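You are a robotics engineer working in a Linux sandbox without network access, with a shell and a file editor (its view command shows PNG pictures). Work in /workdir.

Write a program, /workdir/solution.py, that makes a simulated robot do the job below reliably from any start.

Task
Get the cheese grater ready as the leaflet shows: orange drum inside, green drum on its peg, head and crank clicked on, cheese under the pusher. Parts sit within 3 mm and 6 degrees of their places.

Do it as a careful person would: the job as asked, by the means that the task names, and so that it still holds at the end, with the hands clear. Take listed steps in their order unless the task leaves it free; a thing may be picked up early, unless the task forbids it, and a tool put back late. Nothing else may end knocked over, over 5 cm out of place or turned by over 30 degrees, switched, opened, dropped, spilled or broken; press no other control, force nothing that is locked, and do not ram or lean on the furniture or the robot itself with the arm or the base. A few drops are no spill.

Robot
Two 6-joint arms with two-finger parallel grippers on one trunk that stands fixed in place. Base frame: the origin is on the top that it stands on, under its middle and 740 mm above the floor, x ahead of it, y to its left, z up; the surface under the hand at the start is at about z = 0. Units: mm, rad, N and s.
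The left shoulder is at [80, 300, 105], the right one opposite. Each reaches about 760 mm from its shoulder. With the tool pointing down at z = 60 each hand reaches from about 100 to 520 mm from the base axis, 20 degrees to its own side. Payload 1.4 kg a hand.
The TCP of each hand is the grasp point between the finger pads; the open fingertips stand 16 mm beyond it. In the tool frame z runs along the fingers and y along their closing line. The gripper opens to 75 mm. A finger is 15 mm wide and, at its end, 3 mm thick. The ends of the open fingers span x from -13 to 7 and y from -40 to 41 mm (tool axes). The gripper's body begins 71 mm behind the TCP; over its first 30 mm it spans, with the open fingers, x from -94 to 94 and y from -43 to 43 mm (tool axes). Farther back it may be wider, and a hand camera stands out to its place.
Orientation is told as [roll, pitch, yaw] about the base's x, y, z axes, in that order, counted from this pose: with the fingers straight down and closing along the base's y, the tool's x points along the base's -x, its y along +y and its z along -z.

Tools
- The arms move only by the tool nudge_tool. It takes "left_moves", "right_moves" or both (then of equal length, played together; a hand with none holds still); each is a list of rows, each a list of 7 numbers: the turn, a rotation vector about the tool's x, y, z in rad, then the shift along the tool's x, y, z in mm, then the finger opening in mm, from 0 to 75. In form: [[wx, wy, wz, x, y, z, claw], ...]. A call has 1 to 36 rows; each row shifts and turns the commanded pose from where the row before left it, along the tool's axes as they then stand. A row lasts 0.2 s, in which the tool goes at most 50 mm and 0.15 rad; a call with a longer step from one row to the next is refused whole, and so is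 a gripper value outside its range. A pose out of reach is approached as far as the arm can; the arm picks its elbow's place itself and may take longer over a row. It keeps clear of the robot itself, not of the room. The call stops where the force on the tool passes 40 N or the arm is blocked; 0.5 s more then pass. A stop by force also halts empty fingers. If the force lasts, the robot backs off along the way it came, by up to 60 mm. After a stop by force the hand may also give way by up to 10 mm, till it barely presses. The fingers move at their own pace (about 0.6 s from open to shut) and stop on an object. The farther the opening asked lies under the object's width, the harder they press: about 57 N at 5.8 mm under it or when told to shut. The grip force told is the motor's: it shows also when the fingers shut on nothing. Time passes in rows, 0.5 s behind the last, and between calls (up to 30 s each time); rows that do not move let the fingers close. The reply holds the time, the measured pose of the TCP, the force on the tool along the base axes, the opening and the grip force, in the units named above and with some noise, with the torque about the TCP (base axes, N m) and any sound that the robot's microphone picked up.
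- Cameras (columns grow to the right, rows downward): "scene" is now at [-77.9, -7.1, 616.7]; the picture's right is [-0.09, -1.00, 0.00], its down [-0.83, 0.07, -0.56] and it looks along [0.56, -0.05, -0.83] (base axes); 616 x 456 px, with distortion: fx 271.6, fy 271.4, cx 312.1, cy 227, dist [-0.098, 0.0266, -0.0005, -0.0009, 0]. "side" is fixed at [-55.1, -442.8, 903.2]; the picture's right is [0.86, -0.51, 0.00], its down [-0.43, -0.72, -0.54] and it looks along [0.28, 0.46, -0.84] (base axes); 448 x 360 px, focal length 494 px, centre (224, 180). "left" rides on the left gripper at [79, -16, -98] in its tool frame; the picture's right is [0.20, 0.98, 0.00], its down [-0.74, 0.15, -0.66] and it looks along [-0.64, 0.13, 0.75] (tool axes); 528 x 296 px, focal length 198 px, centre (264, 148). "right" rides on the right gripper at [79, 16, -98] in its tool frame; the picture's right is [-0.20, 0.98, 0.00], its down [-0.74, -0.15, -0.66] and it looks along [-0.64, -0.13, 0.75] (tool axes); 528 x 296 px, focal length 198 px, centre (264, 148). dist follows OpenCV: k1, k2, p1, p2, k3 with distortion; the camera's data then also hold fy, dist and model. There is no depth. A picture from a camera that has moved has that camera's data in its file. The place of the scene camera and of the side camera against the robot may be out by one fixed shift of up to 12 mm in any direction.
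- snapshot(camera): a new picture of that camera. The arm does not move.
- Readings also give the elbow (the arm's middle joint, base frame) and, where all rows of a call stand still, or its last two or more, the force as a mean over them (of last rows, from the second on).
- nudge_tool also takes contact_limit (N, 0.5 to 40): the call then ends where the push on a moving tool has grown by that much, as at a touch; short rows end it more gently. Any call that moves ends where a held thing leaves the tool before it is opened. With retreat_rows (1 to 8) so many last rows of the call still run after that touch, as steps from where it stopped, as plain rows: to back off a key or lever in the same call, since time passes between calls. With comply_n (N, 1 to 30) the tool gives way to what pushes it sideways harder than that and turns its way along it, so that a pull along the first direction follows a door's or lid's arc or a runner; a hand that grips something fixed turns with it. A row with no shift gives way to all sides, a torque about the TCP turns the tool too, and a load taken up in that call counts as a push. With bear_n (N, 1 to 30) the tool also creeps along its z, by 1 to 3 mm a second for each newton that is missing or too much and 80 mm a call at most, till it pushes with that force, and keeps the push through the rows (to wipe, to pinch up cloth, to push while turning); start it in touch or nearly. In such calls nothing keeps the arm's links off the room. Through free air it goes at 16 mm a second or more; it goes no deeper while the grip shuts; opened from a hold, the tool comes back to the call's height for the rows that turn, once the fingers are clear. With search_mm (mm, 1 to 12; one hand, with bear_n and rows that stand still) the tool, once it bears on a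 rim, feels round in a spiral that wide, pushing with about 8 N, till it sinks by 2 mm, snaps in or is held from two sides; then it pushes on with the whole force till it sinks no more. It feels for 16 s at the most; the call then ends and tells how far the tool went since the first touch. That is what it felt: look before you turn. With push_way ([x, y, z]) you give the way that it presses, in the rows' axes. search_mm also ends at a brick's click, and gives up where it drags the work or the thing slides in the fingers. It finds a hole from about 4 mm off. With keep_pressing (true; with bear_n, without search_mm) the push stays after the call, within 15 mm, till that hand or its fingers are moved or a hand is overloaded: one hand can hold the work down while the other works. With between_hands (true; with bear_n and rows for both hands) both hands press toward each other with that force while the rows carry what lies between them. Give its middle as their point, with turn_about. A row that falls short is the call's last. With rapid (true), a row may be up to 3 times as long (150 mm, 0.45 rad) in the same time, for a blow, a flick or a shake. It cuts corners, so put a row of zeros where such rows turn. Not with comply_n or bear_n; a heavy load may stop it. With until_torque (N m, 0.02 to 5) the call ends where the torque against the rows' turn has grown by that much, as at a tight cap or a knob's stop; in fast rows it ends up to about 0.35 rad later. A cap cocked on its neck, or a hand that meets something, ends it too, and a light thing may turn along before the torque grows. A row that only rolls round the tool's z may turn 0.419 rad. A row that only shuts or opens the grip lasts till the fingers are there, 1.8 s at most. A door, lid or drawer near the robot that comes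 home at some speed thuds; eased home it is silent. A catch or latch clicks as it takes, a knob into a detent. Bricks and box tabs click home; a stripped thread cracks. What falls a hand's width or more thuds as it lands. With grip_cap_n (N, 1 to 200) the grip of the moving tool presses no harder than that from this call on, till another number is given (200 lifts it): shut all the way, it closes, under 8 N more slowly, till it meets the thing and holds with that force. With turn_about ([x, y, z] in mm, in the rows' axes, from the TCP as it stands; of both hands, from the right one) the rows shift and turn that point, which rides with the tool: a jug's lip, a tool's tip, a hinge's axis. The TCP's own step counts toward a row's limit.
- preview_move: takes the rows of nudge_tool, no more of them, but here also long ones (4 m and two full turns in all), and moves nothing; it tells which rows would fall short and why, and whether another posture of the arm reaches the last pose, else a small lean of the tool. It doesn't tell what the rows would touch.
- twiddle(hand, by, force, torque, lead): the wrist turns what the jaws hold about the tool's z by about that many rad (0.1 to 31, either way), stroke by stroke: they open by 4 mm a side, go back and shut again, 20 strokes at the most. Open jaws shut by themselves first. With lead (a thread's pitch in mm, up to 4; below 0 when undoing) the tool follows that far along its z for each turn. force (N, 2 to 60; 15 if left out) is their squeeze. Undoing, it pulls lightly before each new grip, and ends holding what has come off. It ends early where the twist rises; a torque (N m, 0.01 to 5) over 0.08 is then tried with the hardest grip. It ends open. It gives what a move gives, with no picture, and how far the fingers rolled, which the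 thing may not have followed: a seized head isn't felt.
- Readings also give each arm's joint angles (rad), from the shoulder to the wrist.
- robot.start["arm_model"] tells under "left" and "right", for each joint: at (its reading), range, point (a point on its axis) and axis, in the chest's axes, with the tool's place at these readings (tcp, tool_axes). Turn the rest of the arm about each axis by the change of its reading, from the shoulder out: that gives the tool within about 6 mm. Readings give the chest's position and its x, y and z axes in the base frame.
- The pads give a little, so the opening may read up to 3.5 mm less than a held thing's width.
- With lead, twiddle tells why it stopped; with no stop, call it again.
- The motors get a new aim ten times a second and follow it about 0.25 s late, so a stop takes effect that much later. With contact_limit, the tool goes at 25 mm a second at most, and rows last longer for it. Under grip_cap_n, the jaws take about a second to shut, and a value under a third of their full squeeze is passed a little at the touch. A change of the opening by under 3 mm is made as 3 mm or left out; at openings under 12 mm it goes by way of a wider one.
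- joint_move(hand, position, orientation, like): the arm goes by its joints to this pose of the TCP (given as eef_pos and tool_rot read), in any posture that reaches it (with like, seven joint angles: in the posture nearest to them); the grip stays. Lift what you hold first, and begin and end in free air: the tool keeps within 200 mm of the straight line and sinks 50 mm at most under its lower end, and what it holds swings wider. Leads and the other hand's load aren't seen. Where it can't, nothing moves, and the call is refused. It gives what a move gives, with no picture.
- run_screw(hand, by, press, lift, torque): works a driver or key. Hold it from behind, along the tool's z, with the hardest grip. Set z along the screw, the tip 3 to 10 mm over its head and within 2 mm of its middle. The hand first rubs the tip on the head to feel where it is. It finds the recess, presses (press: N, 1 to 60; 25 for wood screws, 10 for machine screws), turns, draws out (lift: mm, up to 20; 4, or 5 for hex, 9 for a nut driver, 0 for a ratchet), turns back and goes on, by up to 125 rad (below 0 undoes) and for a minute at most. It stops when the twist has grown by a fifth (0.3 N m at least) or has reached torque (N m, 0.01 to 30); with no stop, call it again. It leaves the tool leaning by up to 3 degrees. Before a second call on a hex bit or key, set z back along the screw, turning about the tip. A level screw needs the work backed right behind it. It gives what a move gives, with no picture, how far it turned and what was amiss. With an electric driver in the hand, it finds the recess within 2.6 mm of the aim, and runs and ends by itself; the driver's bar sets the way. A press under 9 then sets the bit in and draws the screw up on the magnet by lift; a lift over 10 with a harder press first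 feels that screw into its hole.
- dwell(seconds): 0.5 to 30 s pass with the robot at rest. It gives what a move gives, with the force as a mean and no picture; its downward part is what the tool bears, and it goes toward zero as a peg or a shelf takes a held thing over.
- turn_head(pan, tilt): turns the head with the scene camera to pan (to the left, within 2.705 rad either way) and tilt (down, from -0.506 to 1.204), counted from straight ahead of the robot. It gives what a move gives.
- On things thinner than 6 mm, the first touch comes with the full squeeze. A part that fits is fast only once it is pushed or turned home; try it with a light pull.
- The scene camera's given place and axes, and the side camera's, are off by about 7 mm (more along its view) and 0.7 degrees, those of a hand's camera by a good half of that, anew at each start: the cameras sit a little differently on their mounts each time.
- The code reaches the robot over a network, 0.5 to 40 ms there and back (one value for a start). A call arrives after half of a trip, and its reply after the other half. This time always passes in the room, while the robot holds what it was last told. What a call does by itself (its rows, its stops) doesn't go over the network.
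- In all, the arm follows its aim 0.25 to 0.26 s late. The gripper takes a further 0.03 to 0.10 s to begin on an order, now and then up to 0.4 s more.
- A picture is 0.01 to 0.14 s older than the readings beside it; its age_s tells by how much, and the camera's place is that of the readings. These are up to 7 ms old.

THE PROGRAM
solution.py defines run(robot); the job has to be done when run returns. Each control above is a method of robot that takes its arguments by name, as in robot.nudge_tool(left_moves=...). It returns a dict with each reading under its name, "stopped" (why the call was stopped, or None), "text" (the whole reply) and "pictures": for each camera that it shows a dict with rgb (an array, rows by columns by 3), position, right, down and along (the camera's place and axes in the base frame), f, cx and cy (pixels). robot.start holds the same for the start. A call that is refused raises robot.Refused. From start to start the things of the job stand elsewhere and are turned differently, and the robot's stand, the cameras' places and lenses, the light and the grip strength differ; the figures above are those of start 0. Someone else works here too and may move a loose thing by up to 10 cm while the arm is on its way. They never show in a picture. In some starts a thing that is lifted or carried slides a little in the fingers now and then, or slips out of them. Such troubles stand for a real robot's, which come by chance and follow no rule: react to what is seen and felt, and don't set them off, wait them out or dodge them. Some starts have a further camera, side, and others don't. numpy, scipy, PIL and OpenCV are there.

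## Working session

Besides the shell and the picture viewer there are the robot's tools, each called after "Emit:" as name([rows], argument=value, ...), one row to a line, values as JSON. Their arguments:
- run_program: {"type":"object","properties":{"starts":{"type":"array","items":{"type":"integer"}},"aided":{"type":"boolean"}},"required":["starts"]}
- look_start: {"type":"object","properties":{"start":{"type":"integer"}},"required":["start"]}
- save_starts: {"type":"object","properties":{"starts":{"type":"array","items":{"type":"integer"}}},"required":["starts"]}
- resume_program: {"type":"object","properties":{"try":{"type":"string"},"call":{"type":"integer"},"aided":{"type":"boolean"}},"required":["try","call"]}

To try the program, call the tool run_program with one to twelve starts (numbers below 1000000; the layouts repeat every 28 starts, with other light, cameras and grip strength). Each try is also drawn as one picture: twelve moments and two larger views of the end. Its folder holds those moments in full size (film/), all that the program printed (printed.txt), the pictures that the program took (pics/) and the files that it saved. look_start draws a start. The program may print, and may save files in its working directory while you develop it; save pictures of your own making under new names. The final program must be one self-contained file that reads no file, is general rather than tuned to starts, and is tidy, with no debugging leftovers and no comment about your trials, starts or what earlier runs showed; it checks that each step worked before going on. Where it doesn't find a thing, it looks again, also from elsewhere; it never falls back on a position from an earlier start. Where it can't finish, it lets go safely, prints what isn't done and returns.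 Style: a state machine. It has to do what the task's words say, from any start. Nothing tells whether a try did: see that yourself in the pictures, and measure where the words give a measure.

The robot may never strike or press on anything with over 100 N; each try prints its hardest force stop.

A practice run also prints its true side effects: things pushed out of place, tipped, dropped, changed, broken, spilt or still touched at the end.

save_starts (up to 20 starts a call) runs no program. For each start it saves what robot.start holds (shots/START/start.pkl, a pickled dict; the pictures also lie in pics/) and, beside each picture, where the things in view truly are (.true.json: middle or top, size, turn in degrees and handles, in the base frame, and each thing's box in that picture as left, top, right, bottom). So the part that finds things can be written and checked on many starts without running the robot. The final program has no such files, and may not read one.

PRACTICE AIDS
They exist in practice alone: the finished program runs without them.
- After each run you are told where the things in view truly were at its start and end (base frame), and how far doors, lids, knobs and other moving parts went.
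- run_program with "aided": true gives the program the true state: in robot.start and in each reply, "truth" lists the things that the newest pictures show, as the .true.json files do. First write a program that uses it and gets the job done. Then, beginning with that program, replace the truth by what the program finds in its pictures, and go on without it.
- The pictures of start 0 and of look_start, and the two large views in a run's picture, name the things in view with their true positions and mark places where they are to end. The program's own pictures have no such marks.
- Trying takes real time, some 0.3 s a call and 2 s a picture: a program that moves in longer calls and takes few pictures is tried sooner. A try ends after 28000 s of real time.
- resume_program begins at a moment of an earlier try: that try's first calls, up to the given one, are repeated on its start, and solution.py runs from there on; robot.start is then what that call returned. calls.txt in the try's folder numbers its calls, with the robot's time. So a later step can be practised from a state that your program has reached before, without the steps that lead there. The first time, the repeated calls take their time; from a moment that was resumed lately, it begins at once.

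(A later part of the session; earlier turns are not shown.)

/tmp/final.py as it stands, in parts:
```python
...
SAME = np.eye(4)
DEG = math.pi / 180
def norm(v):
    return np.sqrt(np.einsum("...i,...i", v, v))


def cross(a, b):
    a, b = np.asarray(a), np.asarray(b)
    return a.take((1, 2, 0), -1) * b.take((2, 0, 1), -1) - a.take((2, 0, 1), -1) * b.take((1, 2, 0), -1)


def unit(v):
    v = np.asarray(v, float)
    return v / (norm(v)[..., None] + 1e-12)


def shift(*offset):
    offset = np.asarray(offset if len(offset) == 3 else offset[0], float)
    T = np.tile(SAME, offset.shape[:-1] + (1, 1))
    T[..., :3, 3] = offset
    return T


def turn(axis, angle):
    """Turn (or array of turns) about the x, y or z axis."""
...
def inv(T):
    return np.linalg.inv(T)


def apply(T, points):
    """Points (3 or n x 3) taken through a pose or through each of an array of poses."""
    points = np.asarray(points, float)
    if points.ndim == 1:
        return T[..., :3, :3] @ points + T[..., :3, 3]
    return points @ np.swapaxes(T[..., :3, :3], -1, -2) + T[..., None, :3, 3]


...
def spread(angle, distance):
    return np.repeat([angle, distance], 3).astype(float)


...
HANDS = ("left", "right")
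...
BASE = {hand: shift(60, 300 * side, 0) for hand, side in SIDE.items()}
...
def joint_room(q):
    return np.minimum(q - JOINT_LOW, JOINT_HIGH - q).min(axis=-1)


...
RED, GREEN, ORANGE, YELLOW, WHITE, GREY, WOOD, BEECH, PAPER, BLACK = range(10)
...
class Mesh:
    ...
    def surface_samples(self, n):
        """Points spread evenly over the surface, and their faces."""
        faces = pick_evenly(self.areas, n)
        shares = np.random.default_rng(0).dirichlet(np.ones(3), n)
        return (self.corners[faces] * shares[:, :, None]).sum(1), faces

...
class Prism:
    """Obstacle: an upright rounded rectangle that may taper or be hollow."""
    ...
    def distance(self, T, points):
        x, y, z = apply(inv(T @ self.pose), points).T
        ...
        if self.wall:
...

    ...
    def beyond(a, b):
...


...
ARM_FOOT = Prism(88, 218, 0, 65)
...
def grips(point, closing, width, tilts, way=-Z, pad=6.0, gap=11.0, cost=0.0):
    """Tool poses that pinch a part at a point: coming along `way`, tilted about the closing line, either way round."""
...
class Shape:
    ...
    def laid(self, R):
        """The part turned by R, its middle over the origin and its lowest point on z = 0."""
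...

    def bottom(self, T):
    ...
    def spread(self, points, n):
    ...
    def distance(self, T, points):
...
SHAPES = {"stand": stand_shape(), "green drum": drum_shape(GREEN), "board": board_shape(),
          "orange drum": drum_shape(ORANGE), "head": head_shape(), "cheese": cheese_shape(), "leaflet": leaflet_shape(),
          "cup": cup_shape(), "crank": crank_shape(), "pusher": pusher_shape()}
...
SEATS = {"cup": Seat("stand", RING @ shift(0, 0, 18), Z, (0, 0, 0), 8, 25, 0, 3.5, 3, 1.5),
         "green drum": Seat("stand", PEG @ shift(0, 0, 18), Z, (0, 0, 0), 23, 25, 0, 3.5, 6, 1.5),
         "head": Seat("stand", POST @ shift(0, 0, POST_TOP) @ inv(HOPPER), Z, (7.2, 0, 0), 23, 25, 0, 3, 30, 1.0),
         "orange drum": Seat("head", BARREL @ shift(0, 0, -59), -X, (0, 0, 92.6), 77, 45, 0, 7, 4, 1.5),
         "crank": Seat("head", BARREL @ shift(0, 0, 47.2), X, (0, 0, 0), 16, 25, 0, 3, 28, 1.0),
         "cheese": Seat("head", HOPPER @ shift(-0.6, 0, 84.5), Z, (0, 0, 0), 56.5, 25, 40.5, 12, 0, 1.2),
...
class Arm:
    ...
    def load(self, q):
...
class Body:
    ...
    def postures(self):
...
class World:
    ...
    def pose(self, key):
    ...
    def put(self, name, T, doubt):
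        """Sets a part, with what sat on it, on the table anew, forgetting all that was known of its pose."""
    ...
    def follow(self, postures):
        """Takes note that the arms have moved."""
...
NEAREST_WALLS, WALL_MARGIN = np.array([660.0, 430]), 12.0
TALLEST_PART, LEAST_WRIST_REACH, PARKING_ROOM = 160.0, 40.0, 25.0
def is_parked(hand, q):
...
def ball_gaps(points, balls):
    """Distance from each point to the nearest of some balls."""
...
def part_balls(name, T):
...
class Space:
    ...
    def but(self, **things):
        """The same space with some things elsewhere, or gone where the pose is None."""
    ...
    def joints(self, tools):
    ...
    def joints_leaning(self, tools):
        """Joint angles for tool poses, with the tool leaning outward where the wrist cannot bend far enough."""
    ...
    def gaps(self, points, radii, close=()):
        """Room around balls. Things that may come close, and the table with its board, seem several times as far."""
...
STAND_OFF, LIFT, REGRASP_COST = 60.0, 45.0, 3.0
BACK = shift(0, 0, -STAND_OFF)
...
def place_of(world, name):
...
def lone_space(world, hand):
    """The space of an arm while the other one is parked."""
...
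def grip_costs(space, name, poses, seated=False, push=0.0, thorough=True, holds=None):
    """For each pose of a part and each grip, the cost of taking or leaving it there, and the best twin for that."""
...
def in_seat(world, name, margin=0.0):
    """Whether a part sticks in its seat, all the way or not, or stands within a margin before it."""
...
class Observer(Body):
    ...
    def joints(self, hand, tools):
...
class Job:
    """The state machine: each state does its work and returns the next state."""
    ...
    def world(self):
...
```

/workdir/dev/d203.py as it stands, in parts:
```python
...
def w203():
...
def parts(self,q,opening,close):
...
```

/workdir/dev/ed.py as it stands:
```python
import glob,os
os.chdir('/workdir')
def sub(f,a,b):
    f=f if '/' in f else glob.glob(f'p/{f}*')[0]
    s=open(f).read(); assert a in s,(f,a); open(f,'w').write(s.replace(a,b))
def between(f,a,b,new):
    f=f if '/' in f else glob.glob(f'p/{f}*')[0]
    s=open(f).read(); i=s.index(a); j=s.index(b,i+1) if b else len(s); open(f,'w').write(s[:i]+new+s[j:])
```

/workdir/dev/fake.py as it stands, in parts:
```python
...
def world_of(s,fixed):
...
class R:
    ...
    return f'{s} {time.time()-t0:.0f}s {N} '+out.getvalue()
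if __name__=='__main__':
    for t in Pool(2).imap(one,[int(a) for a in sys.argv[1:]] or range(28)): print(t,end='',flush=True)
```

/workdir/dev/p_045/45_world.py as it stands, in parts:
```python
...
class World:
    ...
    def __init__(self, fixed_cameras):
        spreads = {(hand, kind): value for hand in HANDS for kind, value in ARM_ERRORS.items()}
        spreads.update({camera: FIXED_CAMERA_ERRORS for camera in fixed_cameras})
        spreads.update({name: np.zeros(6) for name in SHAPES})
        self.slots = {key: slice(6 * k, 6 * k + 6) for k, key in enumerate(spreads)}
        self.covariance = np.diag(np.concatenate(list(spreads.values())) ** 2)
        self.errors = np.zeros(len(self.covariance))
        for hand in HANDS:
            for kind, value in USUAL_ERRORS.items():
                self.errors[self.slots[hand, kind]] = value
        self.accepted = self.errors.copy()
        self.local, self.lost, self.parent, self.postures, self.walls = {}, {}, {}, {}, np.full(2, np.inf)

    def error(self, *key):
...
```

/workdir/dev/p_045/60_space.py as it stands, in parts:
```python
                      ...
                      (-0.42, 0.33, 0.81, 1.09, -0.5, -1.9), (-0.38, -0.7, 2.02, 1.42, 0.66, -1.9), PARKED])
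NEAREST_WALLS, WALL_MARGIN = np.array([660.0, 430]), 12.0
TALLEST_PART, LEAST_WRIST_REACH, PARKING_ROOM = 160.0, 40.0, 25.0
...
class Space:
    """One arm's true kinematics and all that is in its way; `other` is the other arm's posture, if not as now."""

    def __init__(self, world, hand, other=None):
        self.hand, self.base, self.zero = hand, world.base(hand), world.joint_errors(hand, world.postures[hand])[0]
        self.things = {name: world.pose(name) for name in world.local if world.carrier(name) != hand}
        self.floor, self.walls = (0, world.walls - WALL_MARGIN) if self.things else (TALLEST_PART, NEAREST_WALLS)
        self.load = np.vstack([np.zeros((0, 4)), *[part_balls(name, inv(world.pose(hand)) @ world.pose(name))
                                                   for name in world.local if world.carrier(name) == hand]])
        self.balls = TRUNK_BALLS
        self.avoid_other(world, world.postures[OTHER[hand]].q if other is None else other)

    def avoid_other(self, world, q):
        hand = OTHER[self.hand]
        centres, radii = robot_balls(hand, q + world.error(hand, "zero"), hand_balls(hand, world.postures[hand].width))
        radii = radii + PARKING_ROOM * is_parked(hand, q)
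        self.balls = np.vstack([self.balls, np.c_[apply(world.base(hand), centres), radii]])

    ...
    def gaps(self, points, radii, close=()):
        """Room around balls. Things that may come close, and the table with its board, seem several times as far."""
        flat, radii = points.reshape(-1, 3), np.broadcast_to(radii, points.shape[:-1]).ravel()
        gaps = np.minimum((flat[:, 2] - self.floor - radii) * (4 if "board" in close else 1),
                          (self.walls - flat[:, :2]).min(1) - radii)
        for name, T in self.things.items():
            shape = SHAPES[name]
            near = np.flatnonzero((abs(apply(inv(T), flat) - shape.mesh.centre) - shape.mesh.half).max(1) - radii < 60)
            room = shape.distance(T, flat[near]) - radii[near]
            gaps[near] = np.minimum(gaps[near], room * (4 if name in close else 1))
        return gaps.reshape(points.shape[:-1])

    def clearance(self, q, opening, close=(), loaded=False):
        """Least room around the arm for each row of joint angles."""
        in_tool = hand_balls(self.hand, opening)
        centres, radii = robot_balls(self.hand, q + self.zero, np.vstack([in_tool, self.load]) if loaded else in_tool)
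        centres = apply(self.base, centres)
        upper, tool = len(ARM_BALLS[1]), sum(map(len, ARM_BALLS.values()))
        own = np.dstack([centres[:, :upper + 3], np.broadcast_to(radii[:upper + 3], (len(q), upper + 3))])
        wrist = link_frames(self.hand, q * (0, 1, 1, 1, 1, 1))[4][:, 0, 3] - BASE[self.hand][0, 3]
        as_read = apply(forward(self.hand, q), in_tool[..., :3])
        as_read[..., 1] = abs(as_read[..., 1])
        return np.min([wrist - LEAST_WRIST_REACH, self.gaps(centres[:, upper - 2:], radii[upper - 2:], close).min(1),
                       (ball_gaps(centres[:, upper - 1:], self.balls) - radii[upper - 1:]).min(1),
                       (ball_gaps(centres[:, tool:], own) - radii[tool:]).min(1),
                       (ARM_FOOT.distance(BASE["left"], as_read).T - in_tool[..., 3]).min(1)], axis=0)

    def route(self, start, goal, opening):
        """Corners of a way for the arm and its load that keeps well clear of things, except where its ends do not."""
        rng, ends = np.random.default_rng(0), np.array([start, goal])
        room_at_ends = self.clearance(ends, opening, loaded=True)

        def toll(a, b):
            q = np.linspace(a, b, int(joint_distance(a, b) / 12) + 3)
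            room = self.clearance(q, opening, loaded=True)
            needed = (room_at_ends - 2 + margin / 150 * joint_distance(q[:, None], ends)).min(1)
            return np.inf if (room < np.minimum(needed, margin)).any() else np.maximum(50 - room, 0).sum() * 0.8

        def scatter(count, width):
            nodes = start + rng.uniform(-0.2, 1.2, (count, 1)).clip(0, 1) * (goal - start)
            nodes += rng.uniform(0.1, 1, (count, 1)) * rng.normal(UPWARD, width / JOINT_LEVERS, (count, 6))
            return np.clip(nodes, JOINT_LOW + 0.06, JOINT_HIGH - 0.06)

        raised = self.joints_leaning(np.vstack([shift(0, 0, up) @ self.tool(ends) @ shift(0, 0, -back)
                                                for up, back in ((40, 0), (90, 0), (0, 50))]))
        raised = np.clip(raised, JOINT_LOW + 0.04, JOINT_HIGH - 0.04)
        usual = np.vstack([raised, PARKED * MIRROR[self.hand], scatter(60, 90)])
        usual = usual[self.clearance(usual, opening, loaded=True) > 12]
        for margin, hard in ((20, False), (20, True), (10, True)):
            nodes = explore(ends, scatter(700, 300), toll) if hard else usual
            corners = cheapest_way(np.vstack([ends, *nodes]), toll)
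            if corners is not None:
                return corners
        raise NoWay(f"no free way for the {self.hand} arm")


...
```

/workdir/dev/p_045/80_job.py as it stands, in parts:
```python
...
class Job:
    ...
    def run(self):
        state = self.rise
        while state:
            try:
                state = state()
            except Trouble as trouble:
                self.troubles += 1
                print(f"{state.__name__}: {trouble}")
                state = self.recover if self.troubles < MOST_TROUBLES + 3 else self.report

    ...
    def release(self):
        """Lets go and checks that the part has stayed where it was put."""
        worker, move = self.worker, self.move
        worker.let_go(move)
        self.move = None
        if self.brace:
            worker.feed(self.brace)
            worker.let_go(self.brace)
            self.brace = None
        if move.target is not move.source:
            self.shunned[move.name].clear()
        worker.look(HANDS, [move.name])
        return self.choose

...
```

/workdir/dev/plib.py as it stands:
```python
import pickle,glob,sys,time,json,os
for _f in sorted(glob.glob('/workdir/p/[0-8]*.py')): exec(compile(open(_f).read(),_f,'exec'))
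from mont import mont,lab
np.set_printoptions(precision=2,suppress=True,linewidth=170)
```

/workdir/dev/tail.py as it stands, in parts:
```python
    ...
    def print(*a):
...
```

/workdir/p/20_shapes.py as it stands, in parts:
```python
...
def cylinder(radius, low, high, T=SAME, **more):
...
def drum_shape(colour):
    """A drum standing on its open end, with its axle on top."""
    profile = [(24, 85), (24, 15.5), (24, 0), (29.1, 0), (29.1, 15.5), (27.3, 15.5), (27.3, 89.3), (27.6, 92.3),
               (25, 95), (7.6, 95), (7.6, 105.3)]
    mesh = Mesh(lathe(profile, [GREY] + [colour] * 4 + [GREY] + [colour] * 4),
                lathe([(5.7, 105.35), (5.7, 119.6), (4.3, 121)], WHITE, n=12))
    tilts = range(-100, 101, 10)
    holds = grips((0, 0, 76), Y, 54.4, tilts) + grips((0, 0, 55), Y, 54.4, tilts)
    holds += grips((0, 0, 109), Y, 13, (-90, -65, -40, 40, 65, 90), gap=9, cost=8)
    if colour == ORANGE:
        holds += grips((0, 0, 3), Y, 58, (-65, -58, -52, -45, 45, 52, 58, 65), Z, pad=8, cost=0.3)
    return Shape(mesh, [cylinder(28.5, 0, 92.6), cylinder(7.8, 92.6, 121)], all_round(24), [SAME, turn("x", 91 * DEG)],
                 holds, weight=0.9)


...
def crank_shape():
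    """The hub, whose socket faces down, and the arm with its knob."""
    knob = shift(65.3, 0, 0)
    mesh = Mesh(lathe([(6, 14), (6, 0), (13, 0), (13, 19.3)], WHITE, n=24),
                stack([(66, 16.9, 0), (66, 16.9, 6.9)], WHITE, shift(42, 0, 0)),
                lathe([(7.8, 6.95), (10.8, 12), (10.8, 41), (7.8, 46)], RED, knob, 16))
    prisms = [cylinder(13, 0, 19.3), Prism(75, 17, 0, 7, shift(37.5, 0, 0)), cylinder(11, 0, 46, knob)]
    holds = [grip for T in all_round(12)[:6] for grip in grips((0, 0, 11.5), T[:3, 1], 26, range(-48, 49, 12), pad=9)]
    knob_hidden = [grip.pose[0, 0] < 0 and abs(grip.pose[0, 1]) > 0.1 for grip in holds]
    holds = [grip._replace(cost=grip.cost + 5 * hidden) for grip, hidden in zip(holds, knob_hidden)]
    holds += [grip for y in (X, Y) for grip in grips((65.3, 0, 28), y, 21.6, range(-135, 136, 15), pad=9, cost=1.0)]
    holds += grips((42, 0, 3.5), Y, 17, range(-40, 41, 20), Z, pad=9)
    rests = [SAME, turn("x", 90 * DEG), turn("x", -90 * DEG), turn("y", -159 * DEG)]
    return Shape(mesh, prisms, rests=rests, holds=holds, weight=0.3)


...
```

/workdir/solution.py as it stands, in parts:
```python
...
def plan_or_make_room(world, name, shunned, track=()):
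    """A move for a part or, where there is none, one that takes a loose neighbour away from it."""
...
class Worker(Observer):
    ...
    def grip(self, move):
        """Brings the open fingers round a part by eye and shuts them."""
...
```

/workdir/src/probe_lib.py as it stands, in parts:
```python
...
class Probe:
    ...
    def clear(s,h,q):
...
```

```bash
cd /workdir/dev && cat > cover.py <<'E'
"""where can a dropped part not be gripped? cover.py N [seeds file]"""
from fake import *
J={}
def valid(w,n,T):
    sh=SHAPES[n]; B=w.pose('board'); c=apply(T,sh.mesh.centre); T=shift(*c[:2],0)@sh.laid(shift(-T[:3,3])@T)
    P=np.vstack([sh.mesh.vertices,sh.mesh.surface_samples(200)[0]])
    e=lambda p:Prism.beyond(*(abs(apply(inv(B),np.atleast_2d(p)))-SHAPES['board'].mesh.half).T[:2])
    Q=apply(T,P)
    if e(c)[0]<-4: T=shift(0,0,12)@T
    elif (e(Q[Q[:,2]<12])<0).any(): return 'edge'
    Q=apply(T,P)
    for o in w.local:
        if o not in(n,'board') and SHAPES[o].distance(w.pose(o),Q).min()<(-6 if o=='leaflet' else 0): return o
    low=Q[Q[:,2]<4]; A=lambda Q:np.c_[Q[:,0],abs(Q[:,1]),Q[:,2]+20]
    if (Q[:,:2]>w.walls).any() or Q[:,1].min()<-600 or c[0]<-40: return 'wall'
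    if ARM_FOOT.distance(BASE['left'],A(low)).min()<-8 or norm(A(Q)[:,:2]-(60,300)).min()<42 or norm(Q[:,:2]).min()<58: return 'foot'
    return T
def case(seed):
    rng=np.random.default_rng(seed); s=seed%28
    if s not in J: J[s]=Job(R(s))
    j=J[s]; w=world_of(s,j.worker.fixed_cameras); w.follow(j.worker.postures())
    w.put('stand',shift(w.pose('board')[0,3]-8,rng.uniform(-50,10),12)@turn('z',-103*DEG),spread(0,0))
    k=rng.choice(7,p=np.array([1.7,1.1,1.7,2.1,1.4,1,1.4])/10.4); names=list(SEATS); n=names[k]
    for m in names[:k]: w.put(m,place_of(w,m),spread(0,0))
    for m in names[k+1:]:
        if SHAPES['stand'].distance(w.pose('stand'),part_balls(m,w.pose(m))[:,:3]).min()<20: w.put(m,shift(300+40*names.index(m),-900,0),spread(0,0))
    sh=SHAPES[n]
    while True:
        r=rng.integers(len(sh.rests)) if 'drum' not in n else 1
        T=valid(w,n,shift(rng.normal(300,120),rng.normal(0,260),0)@turn('z',rng.uniform(0,7))@sh.rests[r])
        if not isinstance(T,str): break
    if 'drum' in n:
        d=unit(cross(T[:3,2],Z))*rng.choice([-3,3]); T0=T
        for i in range(int(rng.uniform(0,100))):
            T2=valid(w,n,shift(d*i)@T0)
            if not isinstance(T2,str): T=T2
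            elif T2!='edge' or sh.bottom(T)<5: break
    w.put(n,T,spread(0,0)); return j,w,n,r
def test(seed):
    j,w,n,r=case(seed); T=w.pose(n)
    c=min(grip_costs(lone_space(w,h),n,T[None])[0].min() for h in HANDS)
    return seed,n,r,apply(T,SHAPES[n].mesh.centre),c,w.walls
if __name__=='__main__':
    seeds=range(int(sys.argv[1])) if sys.argv[1].isdigit() else [r[0] for r in pickle.load(open(sys.argv[1],'rb')) if r[4]==np.inf]
    res=Pool(2).map(test,seeds,8)
    if sys.argv[1].isdigit(): pickle.dump(res,open('cover.pkl','wb'))
    for n in SEATS:
        rs=[r for r in res if r[1]==n]; bad=[r for r in rs if r[4]==np.inf]
        print(n,len(bad),'/',len(rs),' '.join(f'{r[0]}:r{r[2]}({r[3][0]:.0f},{r[3][1]:.0f})' for r in sorted(bad,key=lambda r:r[3][0])))
    print('total',sum(r[4]==np.inf for r in res),len(res))
E
time OMP_NUM_THREADS=1 python3 cover.py 1500
```

```text
multiprocessing.pool.RemoteTraceback: 
"""
Traceback (most recent call last):
  File "/workdir/dev/cover.py", line 40, in test
    j,w,n,r=case(seed); T=w.pose(n)
            ~~~~^^^^^^
  File "/workdir/dev/cover.py", line 30, in case
    T=valid(w,n,shift(rng.normal(300,120),rng.normal(0,260),0)@turn('z',rng.uniform(0,7))@sh.rests[r])
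  File "/workdir/dev/cover.py", line 16, in valid
    if ARM_FOOT.distance(BASE['left'],A(low)).min()<-8 or norm(A(Q)[:,:2]-(60,300)).min()<42 or norm(Q[:,:2]).min()<58: return 'foot'
       ~~~~~~~~~~~~~~~~~~~~~~~~~~~~~~~~~~~~~~~~~~^^
ValueError: zero-size array to reduction operation minimum which has no identity
"""

The above exception was the direct cause of the following exception:

Traceback (most recent call last):
  File "/workdir/dev/cover.py", line 45, in <module>
    res=Pool(2).map(test,seeds,8)
ValueError: zero-size array to reduction operation minimum which has no identity

real	0m6.292s
user	0m10.860s
sys	0m0.759s
```

```bash
cd /workdir/dev && sed -i 's/A(low)).min()<-8/A(low)).min(initial=9)<-8/' cover.py && time OMP_NUM_THREADS=1 python3 cover.py 3000
```

```text
cup 9 / 486 1738:r1(129,-243) 872:r1(140,242) 123:r1(152,319) 1564:r1(152,310) 898:r1(153,234) 80:r2(156,-306) 2683:r2(156,302) 2559:r1(210,417) 1558:r1(221,425)
green drum 26 / 322 220:r1(-28,86) 578:r1(28,-165) 1575:r1(41,-441) 1579:r1(92,182) 2949:r1(105,-206) 891:r1(109,387) 2398:r1(126,393) 702:r1(127,325) 2075:r1(162,297) 1460:r1(168,301) 2610:r1(174,535) 282:r1(187,243) 290:r1(214,471) 327:r1(269,274) 915:r1(278,326) 3:r1(285,433) 2977:r1(322,194) 1189:r1(329,152) 424:r1(400,441) 405:r1(511,393) 2258:r1(531,424) 1024:r1(540,150) 2129:r1(658,-378) 2281:r1(685,175) 969:r1(699,-239) 1639:r1(700,-379)
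head 18 / 467 1902:r3(40,148) 2567:r4(78,-104) 757:r4(104,-131) 1686:r3(107,-155) 1234:r5(123,246) 1210:r3(127,427) 2888:r3(133,228) 801:r4(142,-194) 1732:r0(155,-248) 303:r3(160,277) 541:r0(166,-272) 1970:r1(180,446) 30:r0(187,358) 2151:r4(189,337) 2243:r3(218,394) 951:r4(272,-171) 2025:r3(276,171) 1753:r3(556,406)
orange drum 38 / 661 1992:r1(-7,389) 2080:r1(84,42) 1820:r1(85,178) 2614:r1(104,-196) 2391:r1(107,213) 1505:r1(109,372) 621:r1(120,353) 2406:r1(123,346) 382:r1(124,376) 2643:r1(127,385) 893:r1(131,502) 1857:r1(136,-288) 904:r1(147,300) 1455:r1(161,318) 2434:r1(162,350) 1207:r1(170,428) 69:r1(171,405) 2422:r1(173,517) 916:r1(188,527) 1014:r1(189,541) 313:r1(209,493) 1687:r1(220,-225) 1291:r1(251,436) 2967:r1(254,-287) 349:r1(289,421) 2774:r1(298,415) 1429:r1(313,615) 1951:r1(478,388) 77:r1(527,-300) 2648:r1(574,134) 1893:r1(578,520) 2172:r1(637,321) 148:r1(637,119) 1610:r1(649,-312) 548:r1(660,382) 269:r1(672,526) 245:r1(680,427) 1329:r1(685,132)
crank 35 / 379 2620:r3(-22,170) 23:r1(22,112) 2538:r3(31,186) 1208:r3(63,451) 817:r2(82,-119) 2920:r3(83,-150) 505:r2(105,-62) 1670:r2(111,41) 2337:r3(125,305) 446:r0(131,-241) 1509:r2(136,255) 1351:r1(146,316) 2742:r1(147,395) 2600:r2(155,339) 2144:r0(167,417) 2095:r3(174,405) 2145:r1(178,515) 2403:r2(192,-164) 1517:r3(204,-191) 2234:r2(207,73) 1159:r2(216,-118) 1715:r2(221,-343) 2088:r1(227,-338) 939:r2(265,-125) 1735:r2(270,-182) 2707:r2(279,-176) 2768:r2(295,340) 657:r2(296,403) 1887:r2(341,426) 1673:r2(381,480) 543:r2(383,-403) 1487:r2(386,391) 210:r2(460,-75) 1524:r1(517,-257) 2330:r1(585,157)
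cheese 4 / 295 370:r0(122,548) 158:r0(127,-226) 15:r0(128,-244) 2698:r0(618,-297)
pusher 11 / 390 1837:r1(-36,361) 2044:r3(-35,-293) 1434:r0(-18,359) 1467:r0(133,320) 1834:r1(136,223) 1163:r0(140,-311) 2551:r2(142,-300) 172:r0(214,430) 1133:r3(549,71) 126:r2(579,231) 170:r1(636,392)
total 141 3000
real	2m6.193s
user	4m1.605s
sys	0m7.144s
```

```bash
cd /workdir/dev && export OMP_NUM_THREADS=1 && cat > cover2.py <<'E'
from cover import *
from d203 import parts,w203
def near(seed):
    j,w,n,r=case(seed); sh=SHAPES[n]; T=w.pose(n); rows=[(-99,'','','')]
    for h in HANDS:
        sp=lone_space(w,h).but(**{m:None for m in SEATS if m!=n and not in_seat(w,m)})
        for g in sh.grips:
            ts=T@sh.twins@g.pose
            for t in ts[(ts[:,2,2]<.2)&(joint_room(sp.joints(ts))>-.1)]:
                q=np.vstack([sp.joints(t[None]),sp.joints_leaning(np.array([t@BACK,shift(0,0,LIFT)@t]))]); jr=joint_room(q)
                cl=np.r_[parts(sp,q,g.opening,('board',n)),(jr[0]-.04)*300,(jr[1]-.025)*300,(jr[2]-.025)*300]
                why=['wrist','things','robot','own','foot','j0','jback','jlift'][cl.argmin()]
                if why=='things':
                    why='wall/floor'
                    for m in sp.things:
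                        if parts(sp.but(**{m:None}),q,g.opening,('board',n))[1]>cl[1]+.01: why=m if m!=n else 'itself'
                rows.append((round(cl.min()),why,h[0],str(g.width)))
    return seed,n,r,apply(T,sh.mesh.centre).round()[:2],max(rows)
if __name__=='__main__':
    res=Pool(2).map(near,[r[0] for r in pickle.load(open('cover.pkl','rb')) if r[4]==np.inf],2)
    for n in SEATS: print(n,' | '.join(f'{s} r{r}({c[0]:.0f},{c[1]:.0f}) {b[0]} {b[1]} {b[2]}{b[3]}' for s,m,r,c,b in sorted(res,key=lambda r:-r[4][0]) if m==n))
    print('ok by clearing',sum(r[4][0]>0 for r in res))
E
time python3 cover2.py
```

```text
cup 2559 r1(210,417) 30 wall/floor l4.5 | 1558 r1(221,425) 27 wall/floor l4.5 | 872 r1(140,242) 15 robot r4.5 | 1564 r1(152,310) 15 robot r4.5 | 123 r1(152,319) 10 own l4.5 | 898 r1(153,234) 6 itself r72 | 1738 r1(129,-243) 1 jback r4.5 | 80 r2(156,-306) -4 jback r72 | 2683 r2(156,302) -5 jback l72
green drum 327 r1(269,274) 34 itself l54.4 | 2977 r1(322,194) 34 itself l54.4 | 915 r1(278,326) 32 itself l54.4 | 1189 r1(329,152) 32 itself l54.4 | 2258 r1(531,424) 29 itself l13 | 282 r1(187,243) 26 board l54.4 | 1639 r1(700,-379) 18 leaflet r13 | 2075 r1(162,297) 9 own l54.4 | 220 r1(-28,86) 6 robot r13 | 1579 r1(92,182) 6 foot l13 | 578 r1(28,-165) 0 wall/floor r54.4 | 1460 r1(168,301) 0 wall/floor l54.4 | 2129 r1(658,-378) 0 wall/floor r54.4 | 290 r1(214,471) -2 wall/floor l54.4 | 1575 r1(41,-441) -6 foot r54.4 | 2610 r1(174,535) -6 wall/floor l54.4 | 2281 r1(685,175) -9 leaflet r13 | 2949 r1(105,-206) -9 foot r54.4 | 3 r1(285,433) -11 wall/floor l13 | 1024 r1(540,150) -12 leaflet l54.4 | 424 r1(400,441) -13 wall/floor l54.4 | 891 r1(109,387) -14 foot l54.4 | 2398 r1(126,393) -21 wall/floor l54.4 | 405 r1(511,393) -22 wall/floor l54.4 | 969 r1(699,-239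) -26 wall/floor r54.4 | 702 r1(127,325) -29 own l54.4
head 2888 r3(133,228) 30 board l45 | 303 r3(160,277) 10 jback l51.1 | 2151 r4(189,337) 6 jback l45 | 951 r4(272,-171) -1 green drum r51.1 | 1753 r3(556,406) -1 leaflet l51.1 | 2025 r3(276,171) -1 cup l51.1 | 1686 r3(107,-155) -9 foot r51.1 | 541 r0(166,-272) -11 jback r51.1 | 757 r4(104,-131) -11 foot r51.1 | 2567 r4(78,-104) -14 robot l51.1 | 1970 r1(180,446) -15 own l64 | 30 r0(187,358) -16 jback l51.1 | 1732 r0(155,-248) -16 robot l51.1 | 1210 r3(127,427) -17 wall/floor l51.1 | 1902 r3(40,148) -17 robot r45 | 2243 r3(218,394) -18 wall/floor l51.1 | 801 r4(142,-194) -19 foot r51.1 | 1234 r5(123,246) -25 robot r45
orange drum 77 r1(527,-300) 34 itself r58 | 2967 r1(254,-287) 34 itself r54.4 | 1687 r1(220,-225) 33 own r54.4 | 1610 r1(649,-312) 28 wall/floor r13 | 245 r1(680,427) 16 wall/floor l13 | 2648 r1(574,134) 7 wall/floor l13 | 2774 r1(298,415) 7 wall/floor r13 | 1857 r1(136,-288) 4 jback r58 | 548 r1(660,382) 2 wall/floor l13 | 1455 r1(161,318) 0 wall/floor l54.4 | 1893 r1(578,520) 0 wall/floor l54.4 | 2172 r1(637,321) 0 wall/floor l54.4 | 2434 r1(162,350) 0 wall/floor l54.4 | 916 r1(188,527) -1 own l58 | 2080 r1(84,42) -1 robot r54.4 | 2614 r1(104,-196) -1 own r13 | 313 r1(209,493) -2 foot l13 | 2422 r1(173,517) -2 wall/floor l54.4 | 893 r1(131,502) -3 wall/floor l13 | 2391 r1(107,213) -3 own l13 | 2406 r1(123,346) -4 own l13 | 1429 r1(313,615) -5 wall/floor l13 | 1820 r1(85,178) -5 robot l13 | 1014 r1(189,541) -6 wall/floor l58 | 148 r1(637,119) -7 wall/floor l54.4 | 621 r1(120,353) -10 own l13 | 904 r1(147,300) -10 foot l58 | 1291 r1(251,436) -10 wall/floor l13 | 1951 r1(478,388) -12 wall/floor l54.4 | 349 r1(289,421) -13 wall/floor l58 | 1329 r1(685,132) -14 wall/floor l58 | 1505 r1(109,372) -15 own l13 |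 382 r1(124,376) -19 foot l54.4 | 2643 r1(127,385) -21 own l54.4 | 69 r1(171,405) -24 wall/floor l54.4 | 1207 r1(170,428) -25 wall/floor l54.4 | 269 r1(672,526) -26 wall/floor l54.4 | 1992 r1(-7,389) -32 wall/floor l54.4
crank 543 r2(383,-403) 26 board r21.6 | 939 r2(265,-125) 23 board r21.6 | 2768 r2(295,340) 19 wall/floor l21.6 | 1735 r2(270,-182) 1 orange drum r21.6 | 2088 r1(227,-338) -2 own r21.6 | 446 r0(131,-241) -3 board r21.6 | 210 r2(460,-75) -4 green drum r21.6 | 1670 r2(111,41) -4 robot r21.6 | 1673 r2(381,480) -4 wall/floor l21.6 | 2145 r1(178,515) -4 wall/floor l21.6 | 23 r1(22,112) -5 robot l21.6 | 1351 r1(146,316) -5 own l21.6 | 1524 r1(517,-257) -5 leaflet r21.6 | 2920 r3(83,-150) -5 own r17 | 1159 r2(216,-118) -7 head l21.6 | 2144 r0(167,417) -7 wall/floor l21.6 | 2403 r2(192,-164) -7 robot l21.6 | 2707 r2(279,-176) -7 head r21.6 | 505 r2(105,-62) -8 foot r21.6 | 2234 r2(207,73) -9 cup l21.6 | 2620 r3(-22,170) -9 robot l17 | 2538 r3(31,186) -10 foot l21.6 | 1517 r3(204,-191) -14 head l17 | 2330 r1(585,157) -16 leaflet l21.6 | 817 r2(82,-119) -17 robot r21.6 | 2600 r2(155,339) -18 wall/floor l21.6 | 1487 r2(386,391) -19 wall/floor l21.6 | 1715 r2(221,-343) -21 own r21.6 | 1509 r2(136,255) -29 own l21.6 | 1208 r3(63,451) -35 wall/floor l21.6 | 2337 r3(125,305) -38 foot l21.6 | 1887 r2(341,426) -41 wall/floor l21.6 | 2095 r3(174,405) -41 wall/floor l17 | 2742 r1(147,395) -47 wall/floor l21.6 | 657 r2(296,403) -55 wall/floor r26
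cheese 158 r0(127,-226) -1 own r36 | 370 r0(122,548) -1 wall/floor l36 | 15 r0(128,-244) -5 own r36 | 2698 r0(618,-297) -33 leaflet r36
pusher 172 r0(214,430) -1 wall/floor l46 | 126 r2(579,231) -5 leaflet l64 | 1434 r0(-18,359) -5 own l52 | 1834 r1(136,223) -6 cup r64 | 1133 r3(549,71) -7 leaflet l37.8 | 2044 r3(-35,-293) -8 own r37.8 | 1163 r0(140,-311) -10 own r46 | 1467 r0(133,320) -10 own l46 | 1837 r1(-36,361) -15 own l52 | 170 r1(636,392) -17 wall/floor l64 | 2551 r2(142,-300) -22 own r46
ok by clearing 33
real	2m20.090s
user	4m22.965s
sys	0m0.725s
```

```bash
cd /workdir/dev && export OMP_NUM_THREADS=1 && python3 - <<'E'
from ed import *
sub('45','''        self.local, self.lost, self.parent, self.postures, self.walls = {}, {}, {}, {}, np.full(2, np.inf)
''','''        self.local, self.lost, self.parent, self.postures = {}, {}, {}, {}
        self.walls, self.cramped = np.full(2, np.inf), False
''')
sub('60','''NEAREST_WALLS, WALL_MARGIN = np.array([660.0, 430]), 12.0''','''NEAREST_WALLS, WALL_MARGIN, SPARE_MARGIN = np.array([660.0, 430]), 12.0, 7.0''')
sub('60','''if not as now."""
''','''if not as now.

    While the world is cramped, smaller margins are kept from the walls and from the robot itself.
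    """
''')
sub('60','''        self.floor, self.walls = (0, world.walls - WALL_MARGIN) if self.things else (TALLEST_PART, NEAREST_WALLS)
''','''        self.floor, self.walls = (0, world.walls - WALL_MARGIN) if self.things else (TALLEST_PART, NEAREST_WALLS)
        self.spared = SPARE_MARGIN * world.cramped
''')
sub('60','PARKING_ROOM * is_parked(hand, q)','PARKING_ROOM * (is_parked(hand, q) and not world.cramped)')
sub('60','(self.walls - flat[:, :2]).min(1) - radii)','(self.walls + self.spared - flat[:, :2]).min(1) - radii)')
between('60','        return np.min([wrist - LEAST_WRIST_REACH','\n    def route','''        from_robot = np.min([(ball_gaps(centres[:, upper - 1:], self.balls) - radii[upper - 1:]).min(1),
                             (ball_gaps(centres[:, tool:], own) - radii[tool:]).min(1),
                             (ARM_FOOT.distance(BASE["left"], as_read).T - in_tool[..., 3]).min(1)], axis=0)
        return np.min([wrist - LEAST_WRIST_REACH, self.gaps(centres[:, upper - 2:], radii[upper - 2:], close).min(1),
                       from_robot + self.spared], axis=0)
''')
sub('80','''                self.troubles += 1
''','''                self.troubles += 1
                self.world.cramped |= isinstance(trouble, NoWay)
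''')
sub('80','''            self.shunned[move.name].clear()
''','''            self.shunned[move.name].clear()
            self.world.cramped = False
''')
sub('dev/cover.py',"    c=min(grip_costs(lone_space(w,h),n,T[None])","    w.cramped=bool(os.environ.get('T')); gone={m:None for m in SEATS if m!=n and not in_seat(w,m) and os.environ.get('C') and SHAPES[n].distance(T,part_balls(m,w.pose(m))[:,:3]).min()<float(os.environ['C'])}\n    c=min(grip_costs(lone_space(w,h).but(**gone),n,T[None])")
E
C=120 python3 cover.py cover.pkl | tail -1; C=250 python3 cover.py cover.pkl | tail -1; T=1 C=120 python3 cover.py cover.pkl | cut -c1-30
python3 - <<'E'
from ed import *
sub('20','''    if colour == ORANGE:
''','''    holds += grips((26.5, 0, 8), X, 5.1, (-65, -50, -35, 35, 50, 65), Z, pad=8, gap=9, cost=8)
    if colour == ORANGE:
''')
sub('20','''    rests = [SAME, turn("x", 90 * DEG), turn("x", -90 * DEG), turn("y", -159''','''    holds += [grip for way in (Y, -Y) for grip in grips((34, 0, 3.5), Z, 7, range(-50, 51, 25), way, pad=11, cost=6)]
    rests = [SAME, turn("x", 90 * DEG), turn("x", -90 * DEG), turn("y", -159''')
E
T=1 C=120 python3 cover.py cover.pkl; python3 clw.py | grep -v "^    [1347][0-9]"
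```

```text
total 123 141
total 120 141
cup 1 / 9 2559:r1(210,417)
green drum 14 / 26 1575:r1(41,
head 11 / 18 1902:r3(40,148) 7
orange drum 19 / 38 1992:r1(-7
crank 24 / 35 2620:r3(-22,170)
cheese 1 / 4 2698:r0(618,-297)
pusher 9 / 11 1837:r1(-36,361)
total 79 141
cup 1 / 9 2559:r1(210,417)
green drum 14 / 26 1575:r1(41,-441) 2949:r1(105,-206) 891:r1(109,387) 2398:r1(126,393) 702:r1(127,325) 290:r1(214,471) 3:r1(285,433) 424:r1(400,441) 405:r1(511,393) 1024:r1(540,150) 2129:r1(658,-378) 2281:r1(685,175) 969:r1(699,-239) 1639:r1(700,-379)
head 11 / 18 1902:r3(40,148) 757:r4(104,-131) 1686:r3(107,-155) 1210:r3(127,427) 801:r4(142,-194) 1970:r1(180,446) 30:r0(187,358) 2243:r3(218,394) 951:r4(272,-171) 2025:r3(276,171) 1753:r3(556,406)
orange drum 19 / 38 1992:r1(-7,389) 1505:r1(109,372) 621:r1(120,353) 382:r1(124,376) 2643:r1(127,385) 1207:r1(170,428) 69:r1(171,405) 1291:r1(251,436) 349:r1(289,421) 2774:r1(298,415) 1951:r1(478,388) 2648:r1(574,134) 1893:r1(578,520) 148:r1(637,119) 1610:r1(649,-312) 548:r1(660,382) 269:r1(672,526) 245:r1(680,427) 1329:r1(685,132)
crank 14 / 35 2620:r3(-22,170) 2538:r3(31,186) 1208:r3(63,451) 2337:r3(125,305) 446:r0(131,-241) 1509:r2(136,255) 2742:r1(147,395) 2600:r2(155,339) 2144:r0(167,417) 2095:r3(174,405) 1517:r3(204,-191) 657:r2(296,403) 1887:r2(341,426) 2330:r1(585,157)
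cheese 1 / 4 2698:r0(618,-297)
pusher 9 / 11 1837:r1(-36,361) 2044:r3(-35,-293) 1434:r0(-18,359) 1467:r0(133,320) 1163:r0(140,-311) 2551:r2(142,-300) 1133:r3(549,71) 126:r2(579,231) 170:r1(636,392)
total 69 141
stand 72 excess 0.2 0.5 ball -0.3
green drum 46 excess 0.9 2.9 ball -2.5
orange drum 54 excess 0.8 2.9 ball -2.5
head 133 excess 0.1 9.8 ball -3.0
cheese 13 excess 0.6 1.4 ball -1.2
cup 24 excess 0.4 5.3 ball -3.3
    4.5 [41.83  4.24 49.2 ] [-0.1  -0.71 -0.7 ] [-0.1   0.71 -0.7 ] excess 5.3 ball -3.3
    4.5 [41.83 -4.24 49.2 ] [-0.1   0.71 -0.7 ] [-0.1  -0.71 -0.7 ] excess 5.0 ball -3.3
    4.5 [42.09  0.   50.93] [-0.15  0.   -0.99] [0. 1. 0.] excess 4.1 ball -2.6
    4.5 [42.09  0.   50.93] [-0.15  0.   -0.99] [ 0. -1.  0.] excess 4.4 ball -2.6
crank 123 excess 0.4 7.9 ball -4.9
pusher 92 excess 1.1 3.3 ball -1.3
```

```bash
cd /workdir/dev && export OMP_NUM_THREADS=1 && cp ../p/20_shapes.py /tmp/20.bak && python3 - <<'E'
from ed import *
sub('20','[cylinder(28.5, 0, 92.6), cylinder(7.8','[cylinder(28.5, 0, 25, wall=4.5), cylinder(28.5, 25, 92.6), cylinder(7.8')
E
T=1 C=120 python3 cover.py cover.pkl | grep -E "drum|total"; python3 clw.py | grep -A9 "^green" | head -12
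```

```text
green drum 14 / 26 1575:r1(41,-441) 2949:r1(105,-206) 891:r1(109,387) 2398:r1(126,393) 702:r1(127,325) 290:r1(214,471) 3:r1(285,433) 424:r1(400,441) 405:r1(511,393) 1024:r1(540,150) 2129:r1(658,-378) 2281:r1(685,175) 969:r1(699,-239) 1639:r1(700,-379)
orange drum 19 / 38 1992:r1(-7,389) 1505:r1(109,372) 621:r1(120,353) 382:r1(124,376) 2643:r1(127,385) 1207:r1(170,428) 69:r1(171,405) 1291:r1(251,436) 349:r1(289,421) 2774:r1(298,415) 1951:r1(478,388) 2648:r1(574,134) 1893:r1(578,520) 148:r1(637,119) 1610:r1(649,-312) 548:r1(660,382) 269:r1(672,526) 245:r1(680,427) 1329:r1(685,132)
total 69 141
green drum 46 excess 0.9 2.9 ball -2.5
    13 [  3.86   0.   113.6 ] [-0.64  0.   -0.77] [-0.77  0.    0.64] excess 2.6 ball -2.5
    13 [ -3.86   0.   113.6 ] [ 0.64  0.   -0.77] [-0.77  0.   -0.64] excess 2.6 ball -2.4
    13 [ -5.44   0.   111.54] [ 0.91  0.   -0.42] [-0.42  0.   -0.91] excess 2.7 ball -1.8
    13 [ -6.   0. 109.] [ 1.  0. -0.] [-0.  0. -1.] excess 2.9 ball -1.8
orange drum 54 excess 0.8 2.9 ball -2.5
    13 [  3.86   0.   113.6 ] [-0.64  0.   -0.77] [-0.77  0.    0.64] excess 2.6 ball -2.5
    13 [ -3.86   0.   113.6 ] [ 0.64  0.   -0.77] [-0.77  0.   -0.64] excess 2.6 ball -2.4
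    13 [ -5.44   0.   111.54] [ 0.91  0.   -0.42] [-0.42  0.   -0.91] excess 2.7 ball -1.8
    13 [ -6.   0. 109.] [ 1.  0. -0.] [-0.  0. -1.] excess 2.9 ball -1.8
```

```bash
cd /workdir/dev && export OMP_NUM_THREADS=1 && cp /tmp/20.bak ../p/20_shapes.py && sed -i '/grips((26.5, 0, 8), X, 5.1/d' ../p/20_shapes.py && cat > e9.py <<'E'
from d203 import *
j,w=w203(); w.cramped=True
for k in range(5):
    t=time.time(); m=plan_or_make_room(w,'orange drum',j.shunned); print(m.name,m.hand,m.grip.width,m.cost,(m.source@m.grip.pose)[:3,2],(m.target@m.grip.pose)[:3,2],m.target[:3,3],m.target[:3,2],m.seated,time.time()-t)
    w.put(m.name,m.target,spread(0,0)); w.cramped=False
    if m.seated: break
E
python3 e9.py; bash build.sh; (python3 fake.py > fake.out3 2>&1 &)
```

```text
orange drum right 13 26.60082485008968 [-0.39  0.74 -0.54] [ 0.78  0.17 -0.61] [ 545.49 -525.     29.37] [-1.    0.   -0.02] False 5.277378559112549
orange drum right 54.4 5.3060206781242 [ 0.52  0.01 -0.86] [-0.06  0.56 -0.83] [304.75 247.39  41.37] [ 0.5  -0.87 -0.02] False 1.8094077110290527
orange drum left 58 1.4306859067640643 [ 0.31 -0.52 -0.8 ] [ 0.06 -0.65 -0.76] [252.48   3.37 156.6 ] [-0.22 -0.97  0.  ] True 0.3256208896636963
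2458 solution.py
```

Emit:
resume_program(try="045_start203", call=344, aided=true)

```text
start 203: the program ran to its end; ended at 1444 s after 345 calls; force stops 0; side effects: none; picture: runs/046_start203/film.png
truly, at the start (base frame, mm): grater stand middle [152.0, -135.0, 63.0], turned 3.0 degrees; catch cup middle [372.0, -53.0, 41.0], turned -13.0 degrees; coarse drum middle [158.0, 209.0, 73.0], turned 91.0 degrees; fine drum middle [355.0, -192.0, 73.0], turned 54.0 degrees; cheddar cube middle [250.0, -264.0, 30.0], turned 33.0 degrees; food pusher middle [246.0, 46.0, 44.0], turned 3.0 degrees; grater head middle [152.0, 113.0, 83.0], turned 73.0 degrees; grater crank middle [160.0, -384.0, 35.0], turned 19.0 degrees; short beech board middle [279.0, -89.0, 6.0], turned -88.0 degrees; cheese grater leaflet middle [567.0, -84.0, 133.0], turned -89.0 degrees
truly, at the end (base frame, mm): grater stand middle [281.0, -30.0, 66.0], turned -103.0 degrees; catch cup middle [258.0, 25.0, 59.0], turned -13.0 degrees; coarse drum middle [139.0, 330.0, 28.0], turned -11.0 degrees; fine drum middle [324.0, -76.0, 91.0], turned 85.0 degrees; cheddar cube middle [250.0, -264.0, 30.0], turned 33.0 degrees; food pusher middle [428.0, 342.0, 32.0], turned 0.0 degrees; grater head middle [237.0, -54.0, 168.0], turned -103.0 degrees; grater crank middle [160.0, -384.0, 35.0], turned 19.0 degrees; short beech board middle [279.0, -89.0, 6.0], turned -88.0 degrees
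choose: no way to grip and place the orange drum
choose: no way to grip and place the orange drum
choose: no way to grip and place the orange drum
choose: no way to grip and place the orange drum
choose: no way to grip and place the orange drum
choose: no way to grip and place the orange drum
choose: no way to grip and place the orange drum
choose: no way to grip and place the orange drum
choose: no way to grip and place the orange drum
choose: no way to grip and place the orange drum
choose: no way to grip and place the orange drum
Not done: orange drum, crank, cheese, pusher
calls 342 clock 1444 cpu 98
```

```bash
cd /workdir; diff <(cut -d']' -f2 dev/fake.out2) <(cut -d']' -f2 dev/fake.out3); grep -c ready dev/fake.out3; grep -v found runs/046_start203/trace.txt | grep -E "^[A-Z!]|orange|claw .* 0 ->" | cut -c1-190 | head -60
```

```text
28
SURVEY [0] t=0 cpu=0
CHOOSE [30] t=727 cpu=35
!! choose: no way to grip and place the orange drum
RECOVER [30] t=727 cpu=36
SURVEY [31] t=758 cpu=36
  [61] orange drum 0.75/400 err(-2.8 1.7 1.2) dyaw 0.0 tilt 91.2/91
CHOOSE [61] t=822 cpu=41
!! choose: no way to grip and place the orange drum
RECOVER [61] t=822 cpu=42
SURVEY [62] t=827 cpu=42
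  [92] orange drum 0.75/393 err(-2.7 1.8 1.2) dyaw 0.0 tilt 91.2/91
CHOOSE [92] t=890 cpu=47
!! choose: no way to grip and place the orange drum
RECOVER [92] t=890 cpu=48
SURVEY [93] t=895 cpu=48
  [123] orange drum 0.76/393 err(-2.6 1.8 1.1) dyaw 0.0 tilt 91.2/91
CHOOSE [123] t=958 cpu=53
!! choose: no way to grip and place the orange drum
RECOVER [123] t=958 cpu=54
SURVEY [124] t=964 cpu=54
  [154] orange drum 0.77/394 err(-2.6 1.9 1.1) dyaw 0.0 tilt 91.2/91
CHOOSE [154] t=1027 cpu=60
!! choose: no way to grip and place the orange drum
RECOVER [154] t=1027 cpu=60
SURVEY [155] t=1032 cpu=60
  [185] orange drum 0.76/400 err(-2.6 1.9 1.1) dyaw 0.0 tilt 91.2/91
CHOOSE [185] t=1096 cpu=66
!! choose: no way to grip and place the orange drum
RECOVER [185] t=1096 cpu=67
SURVEY [186] t=1101 cpu=67
  [216] orange drum 0.74/406 err(-2.5 1.9 1.1) dyaw 0.0 tilt 91.2/91
CHOOSE [216] t=1165 cpu=72
!! choose: no way to grip and place the orange drum
RECOVER [216] t=1165 cpu=73
SURVEY [217] t=1170 cpu=73
  [247] orange drum 0.75/401 err(-2.5 1.9 1.1) dyaw 0.0 tilt 91.2/91
CHOOSE [247] t=1233 cpu=79
!! choose: no way to grip and place the orange drum
RECOVER [247] t=1233 cpu=79
SURVEY [248] t=1238 cpu=79
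  [278] orange drum 0.75/391 err(-2.5 1.9 1.0) dyaw 0.0 tilt 91.2/91
CHOOSE [278] t=1302 cpu=85
!! choose: no way to grip and place the orange drum
RECOVER [278] t=1302 cpu=85
SURVEY [279] t=1307 cpu=85
  [309] orange drum 0.76/390 err(-2.5 1.9 1.0) dyaw 0.0 tilt 91.2/91
CHOOSE [309] t=1371 cpu=91
!! choose: no way to grip and place the orange drum
RECOVER [309] t=1371 cpu=92
SURVEY [310] t=1376 cpu=92
  [340] orange drum 0.71/400 err(-2.3 1.9 1.0) dyaw 0.0 tilt 91.2/91
CHOOSE [340] t=1439 cpu=97
!! choose: no way to grip and place the orange drum
RECOVER [340] t=1439 cpu=98
FINISH [341] t=1444 cpu=98
REPORT [341] t=1444 cpu=98
!! Not done: orange drum, crank, cheese, pusher
  END orange drum  err(-2.3 1.9 1.0) dyaw 0.0 tilt 91.2/91
```

```bash
cd /workdir/dev && export OMP_NUM_THREADS=1 && sed -n 1,30p rlib.py; cat rec.py | head -50
```

```text
"""replay of dev runs"""
from vlib import *
class Run:
    def __init__(s,run,start):
        s.dir=f'/workdir/runs/{int(run):03d}_start{start}'
        s.log,s.snaps=pickle.load(open(s.dir+'/log.pkl','rb'))
        s.G={c:balancing_gains(cv2.imdecode(d['rgb'],1)) for c,d in s.log[0][2]['pictures'].items()}
    def pic(s,c,i,po):
        d=s.log[i][2]['pictures'][c]; p=Picture(c,{**d,'rgb':cv2.imdecode(d['rgb'],1)},s.G[c],{h:Posture(*v) for h,v in po.items()}); p.index=i; return p
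    def at(s,i,tag='after'):
        t,k,w,P=[x for x in s.snaps if x[1]>=i and x[0].startswith(tag)][0]
        W=World([]); vars(W).update(pickle.loads(w)); W.postures={h:Posture(*v) for h,v in W.postures.items()}; s.watched=[n for n in t[7:].split(',') if n]
        return W,[s.pic(*p) for p in P]
    def truth(s,i):
        tr={}
        for _,_,r in s.log[:i+1]:
            for t in r.get('truth') or []:
                if t['name'] in TN: tr[TN[t['name']]]=t
        return tr
if __name__=='__main__':
    # rlib.py run start idx[:name[:radius[:x,y,z]]] ...
    R=Run(*sys.argv[1:3]); ims=[]
    for a in sys.argv[3:]:
        a=a.split(':'); w,P=R.at(int(a[0]))
        for p in P:
            if len(a)==1: ims.append(overlay(w,p,text=f'{p.index} {p.camera}')); continue
            n=[n for n in SHAPES if n.startswith(a[1])][0]; rad=float(a[2]) if len(a)>2 else SHAPES[n].mesh.radius*1.2
            c=apply(inv(w.camera(p)[0])@w.pose(n),eval(a[3]) if len(a)>3 else SHAPES[n].mesh.centre); u=p.pixels(c); r=rad*p.f/c[2]
            if c[2]>10 and (u>0).all() and (u<p.size).all():
                ims.append(overlay(w,p,None,200/r,(*(u-r),*(u+r)),text=f'{p.index} {p.camera}'))


import pickle, time, traceback
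class Recorder:
    """dev only: logs every call"""
    def __init__(s,robot): s.robot=robot; s.start=robot.start; s.Refused=robot.Refused; s.log=[('start',{},s.pack(robot.start))]; s.truth={t['name']:t for t in robot.start.get('truth') or []}; s.clock=0
    def pack(s,r):
        r=dict(r); r['pictures']={c:{**p,'rgb':cv2.imencode('.png',p['rgb'])[1]} for c,p in (r.get('pictures') or {}).items()}; return r
    def __getattr__(s,name):
        def call(**kw):
            r=getattr(s.robot,name)(**kw); s.log.append((name,kw,s.pack(r))); s.clock=r.get('clock',s.clock)
            for t in r.get('truth') or []: s.truth[t['name']]=t
            odd=[f'{k}: {r[k]}' for k in r if 'reach' in k or 'sound' in k or 'heard' in k]+[l for l in r['text'].split('\n') if 'click' in l or 'thud' in l]
            if r.get('stopped') or odd: print(f'  [{len(s.log)-1}] ROBOT',r.get('stopped'),odd)
            return r
        return call
```

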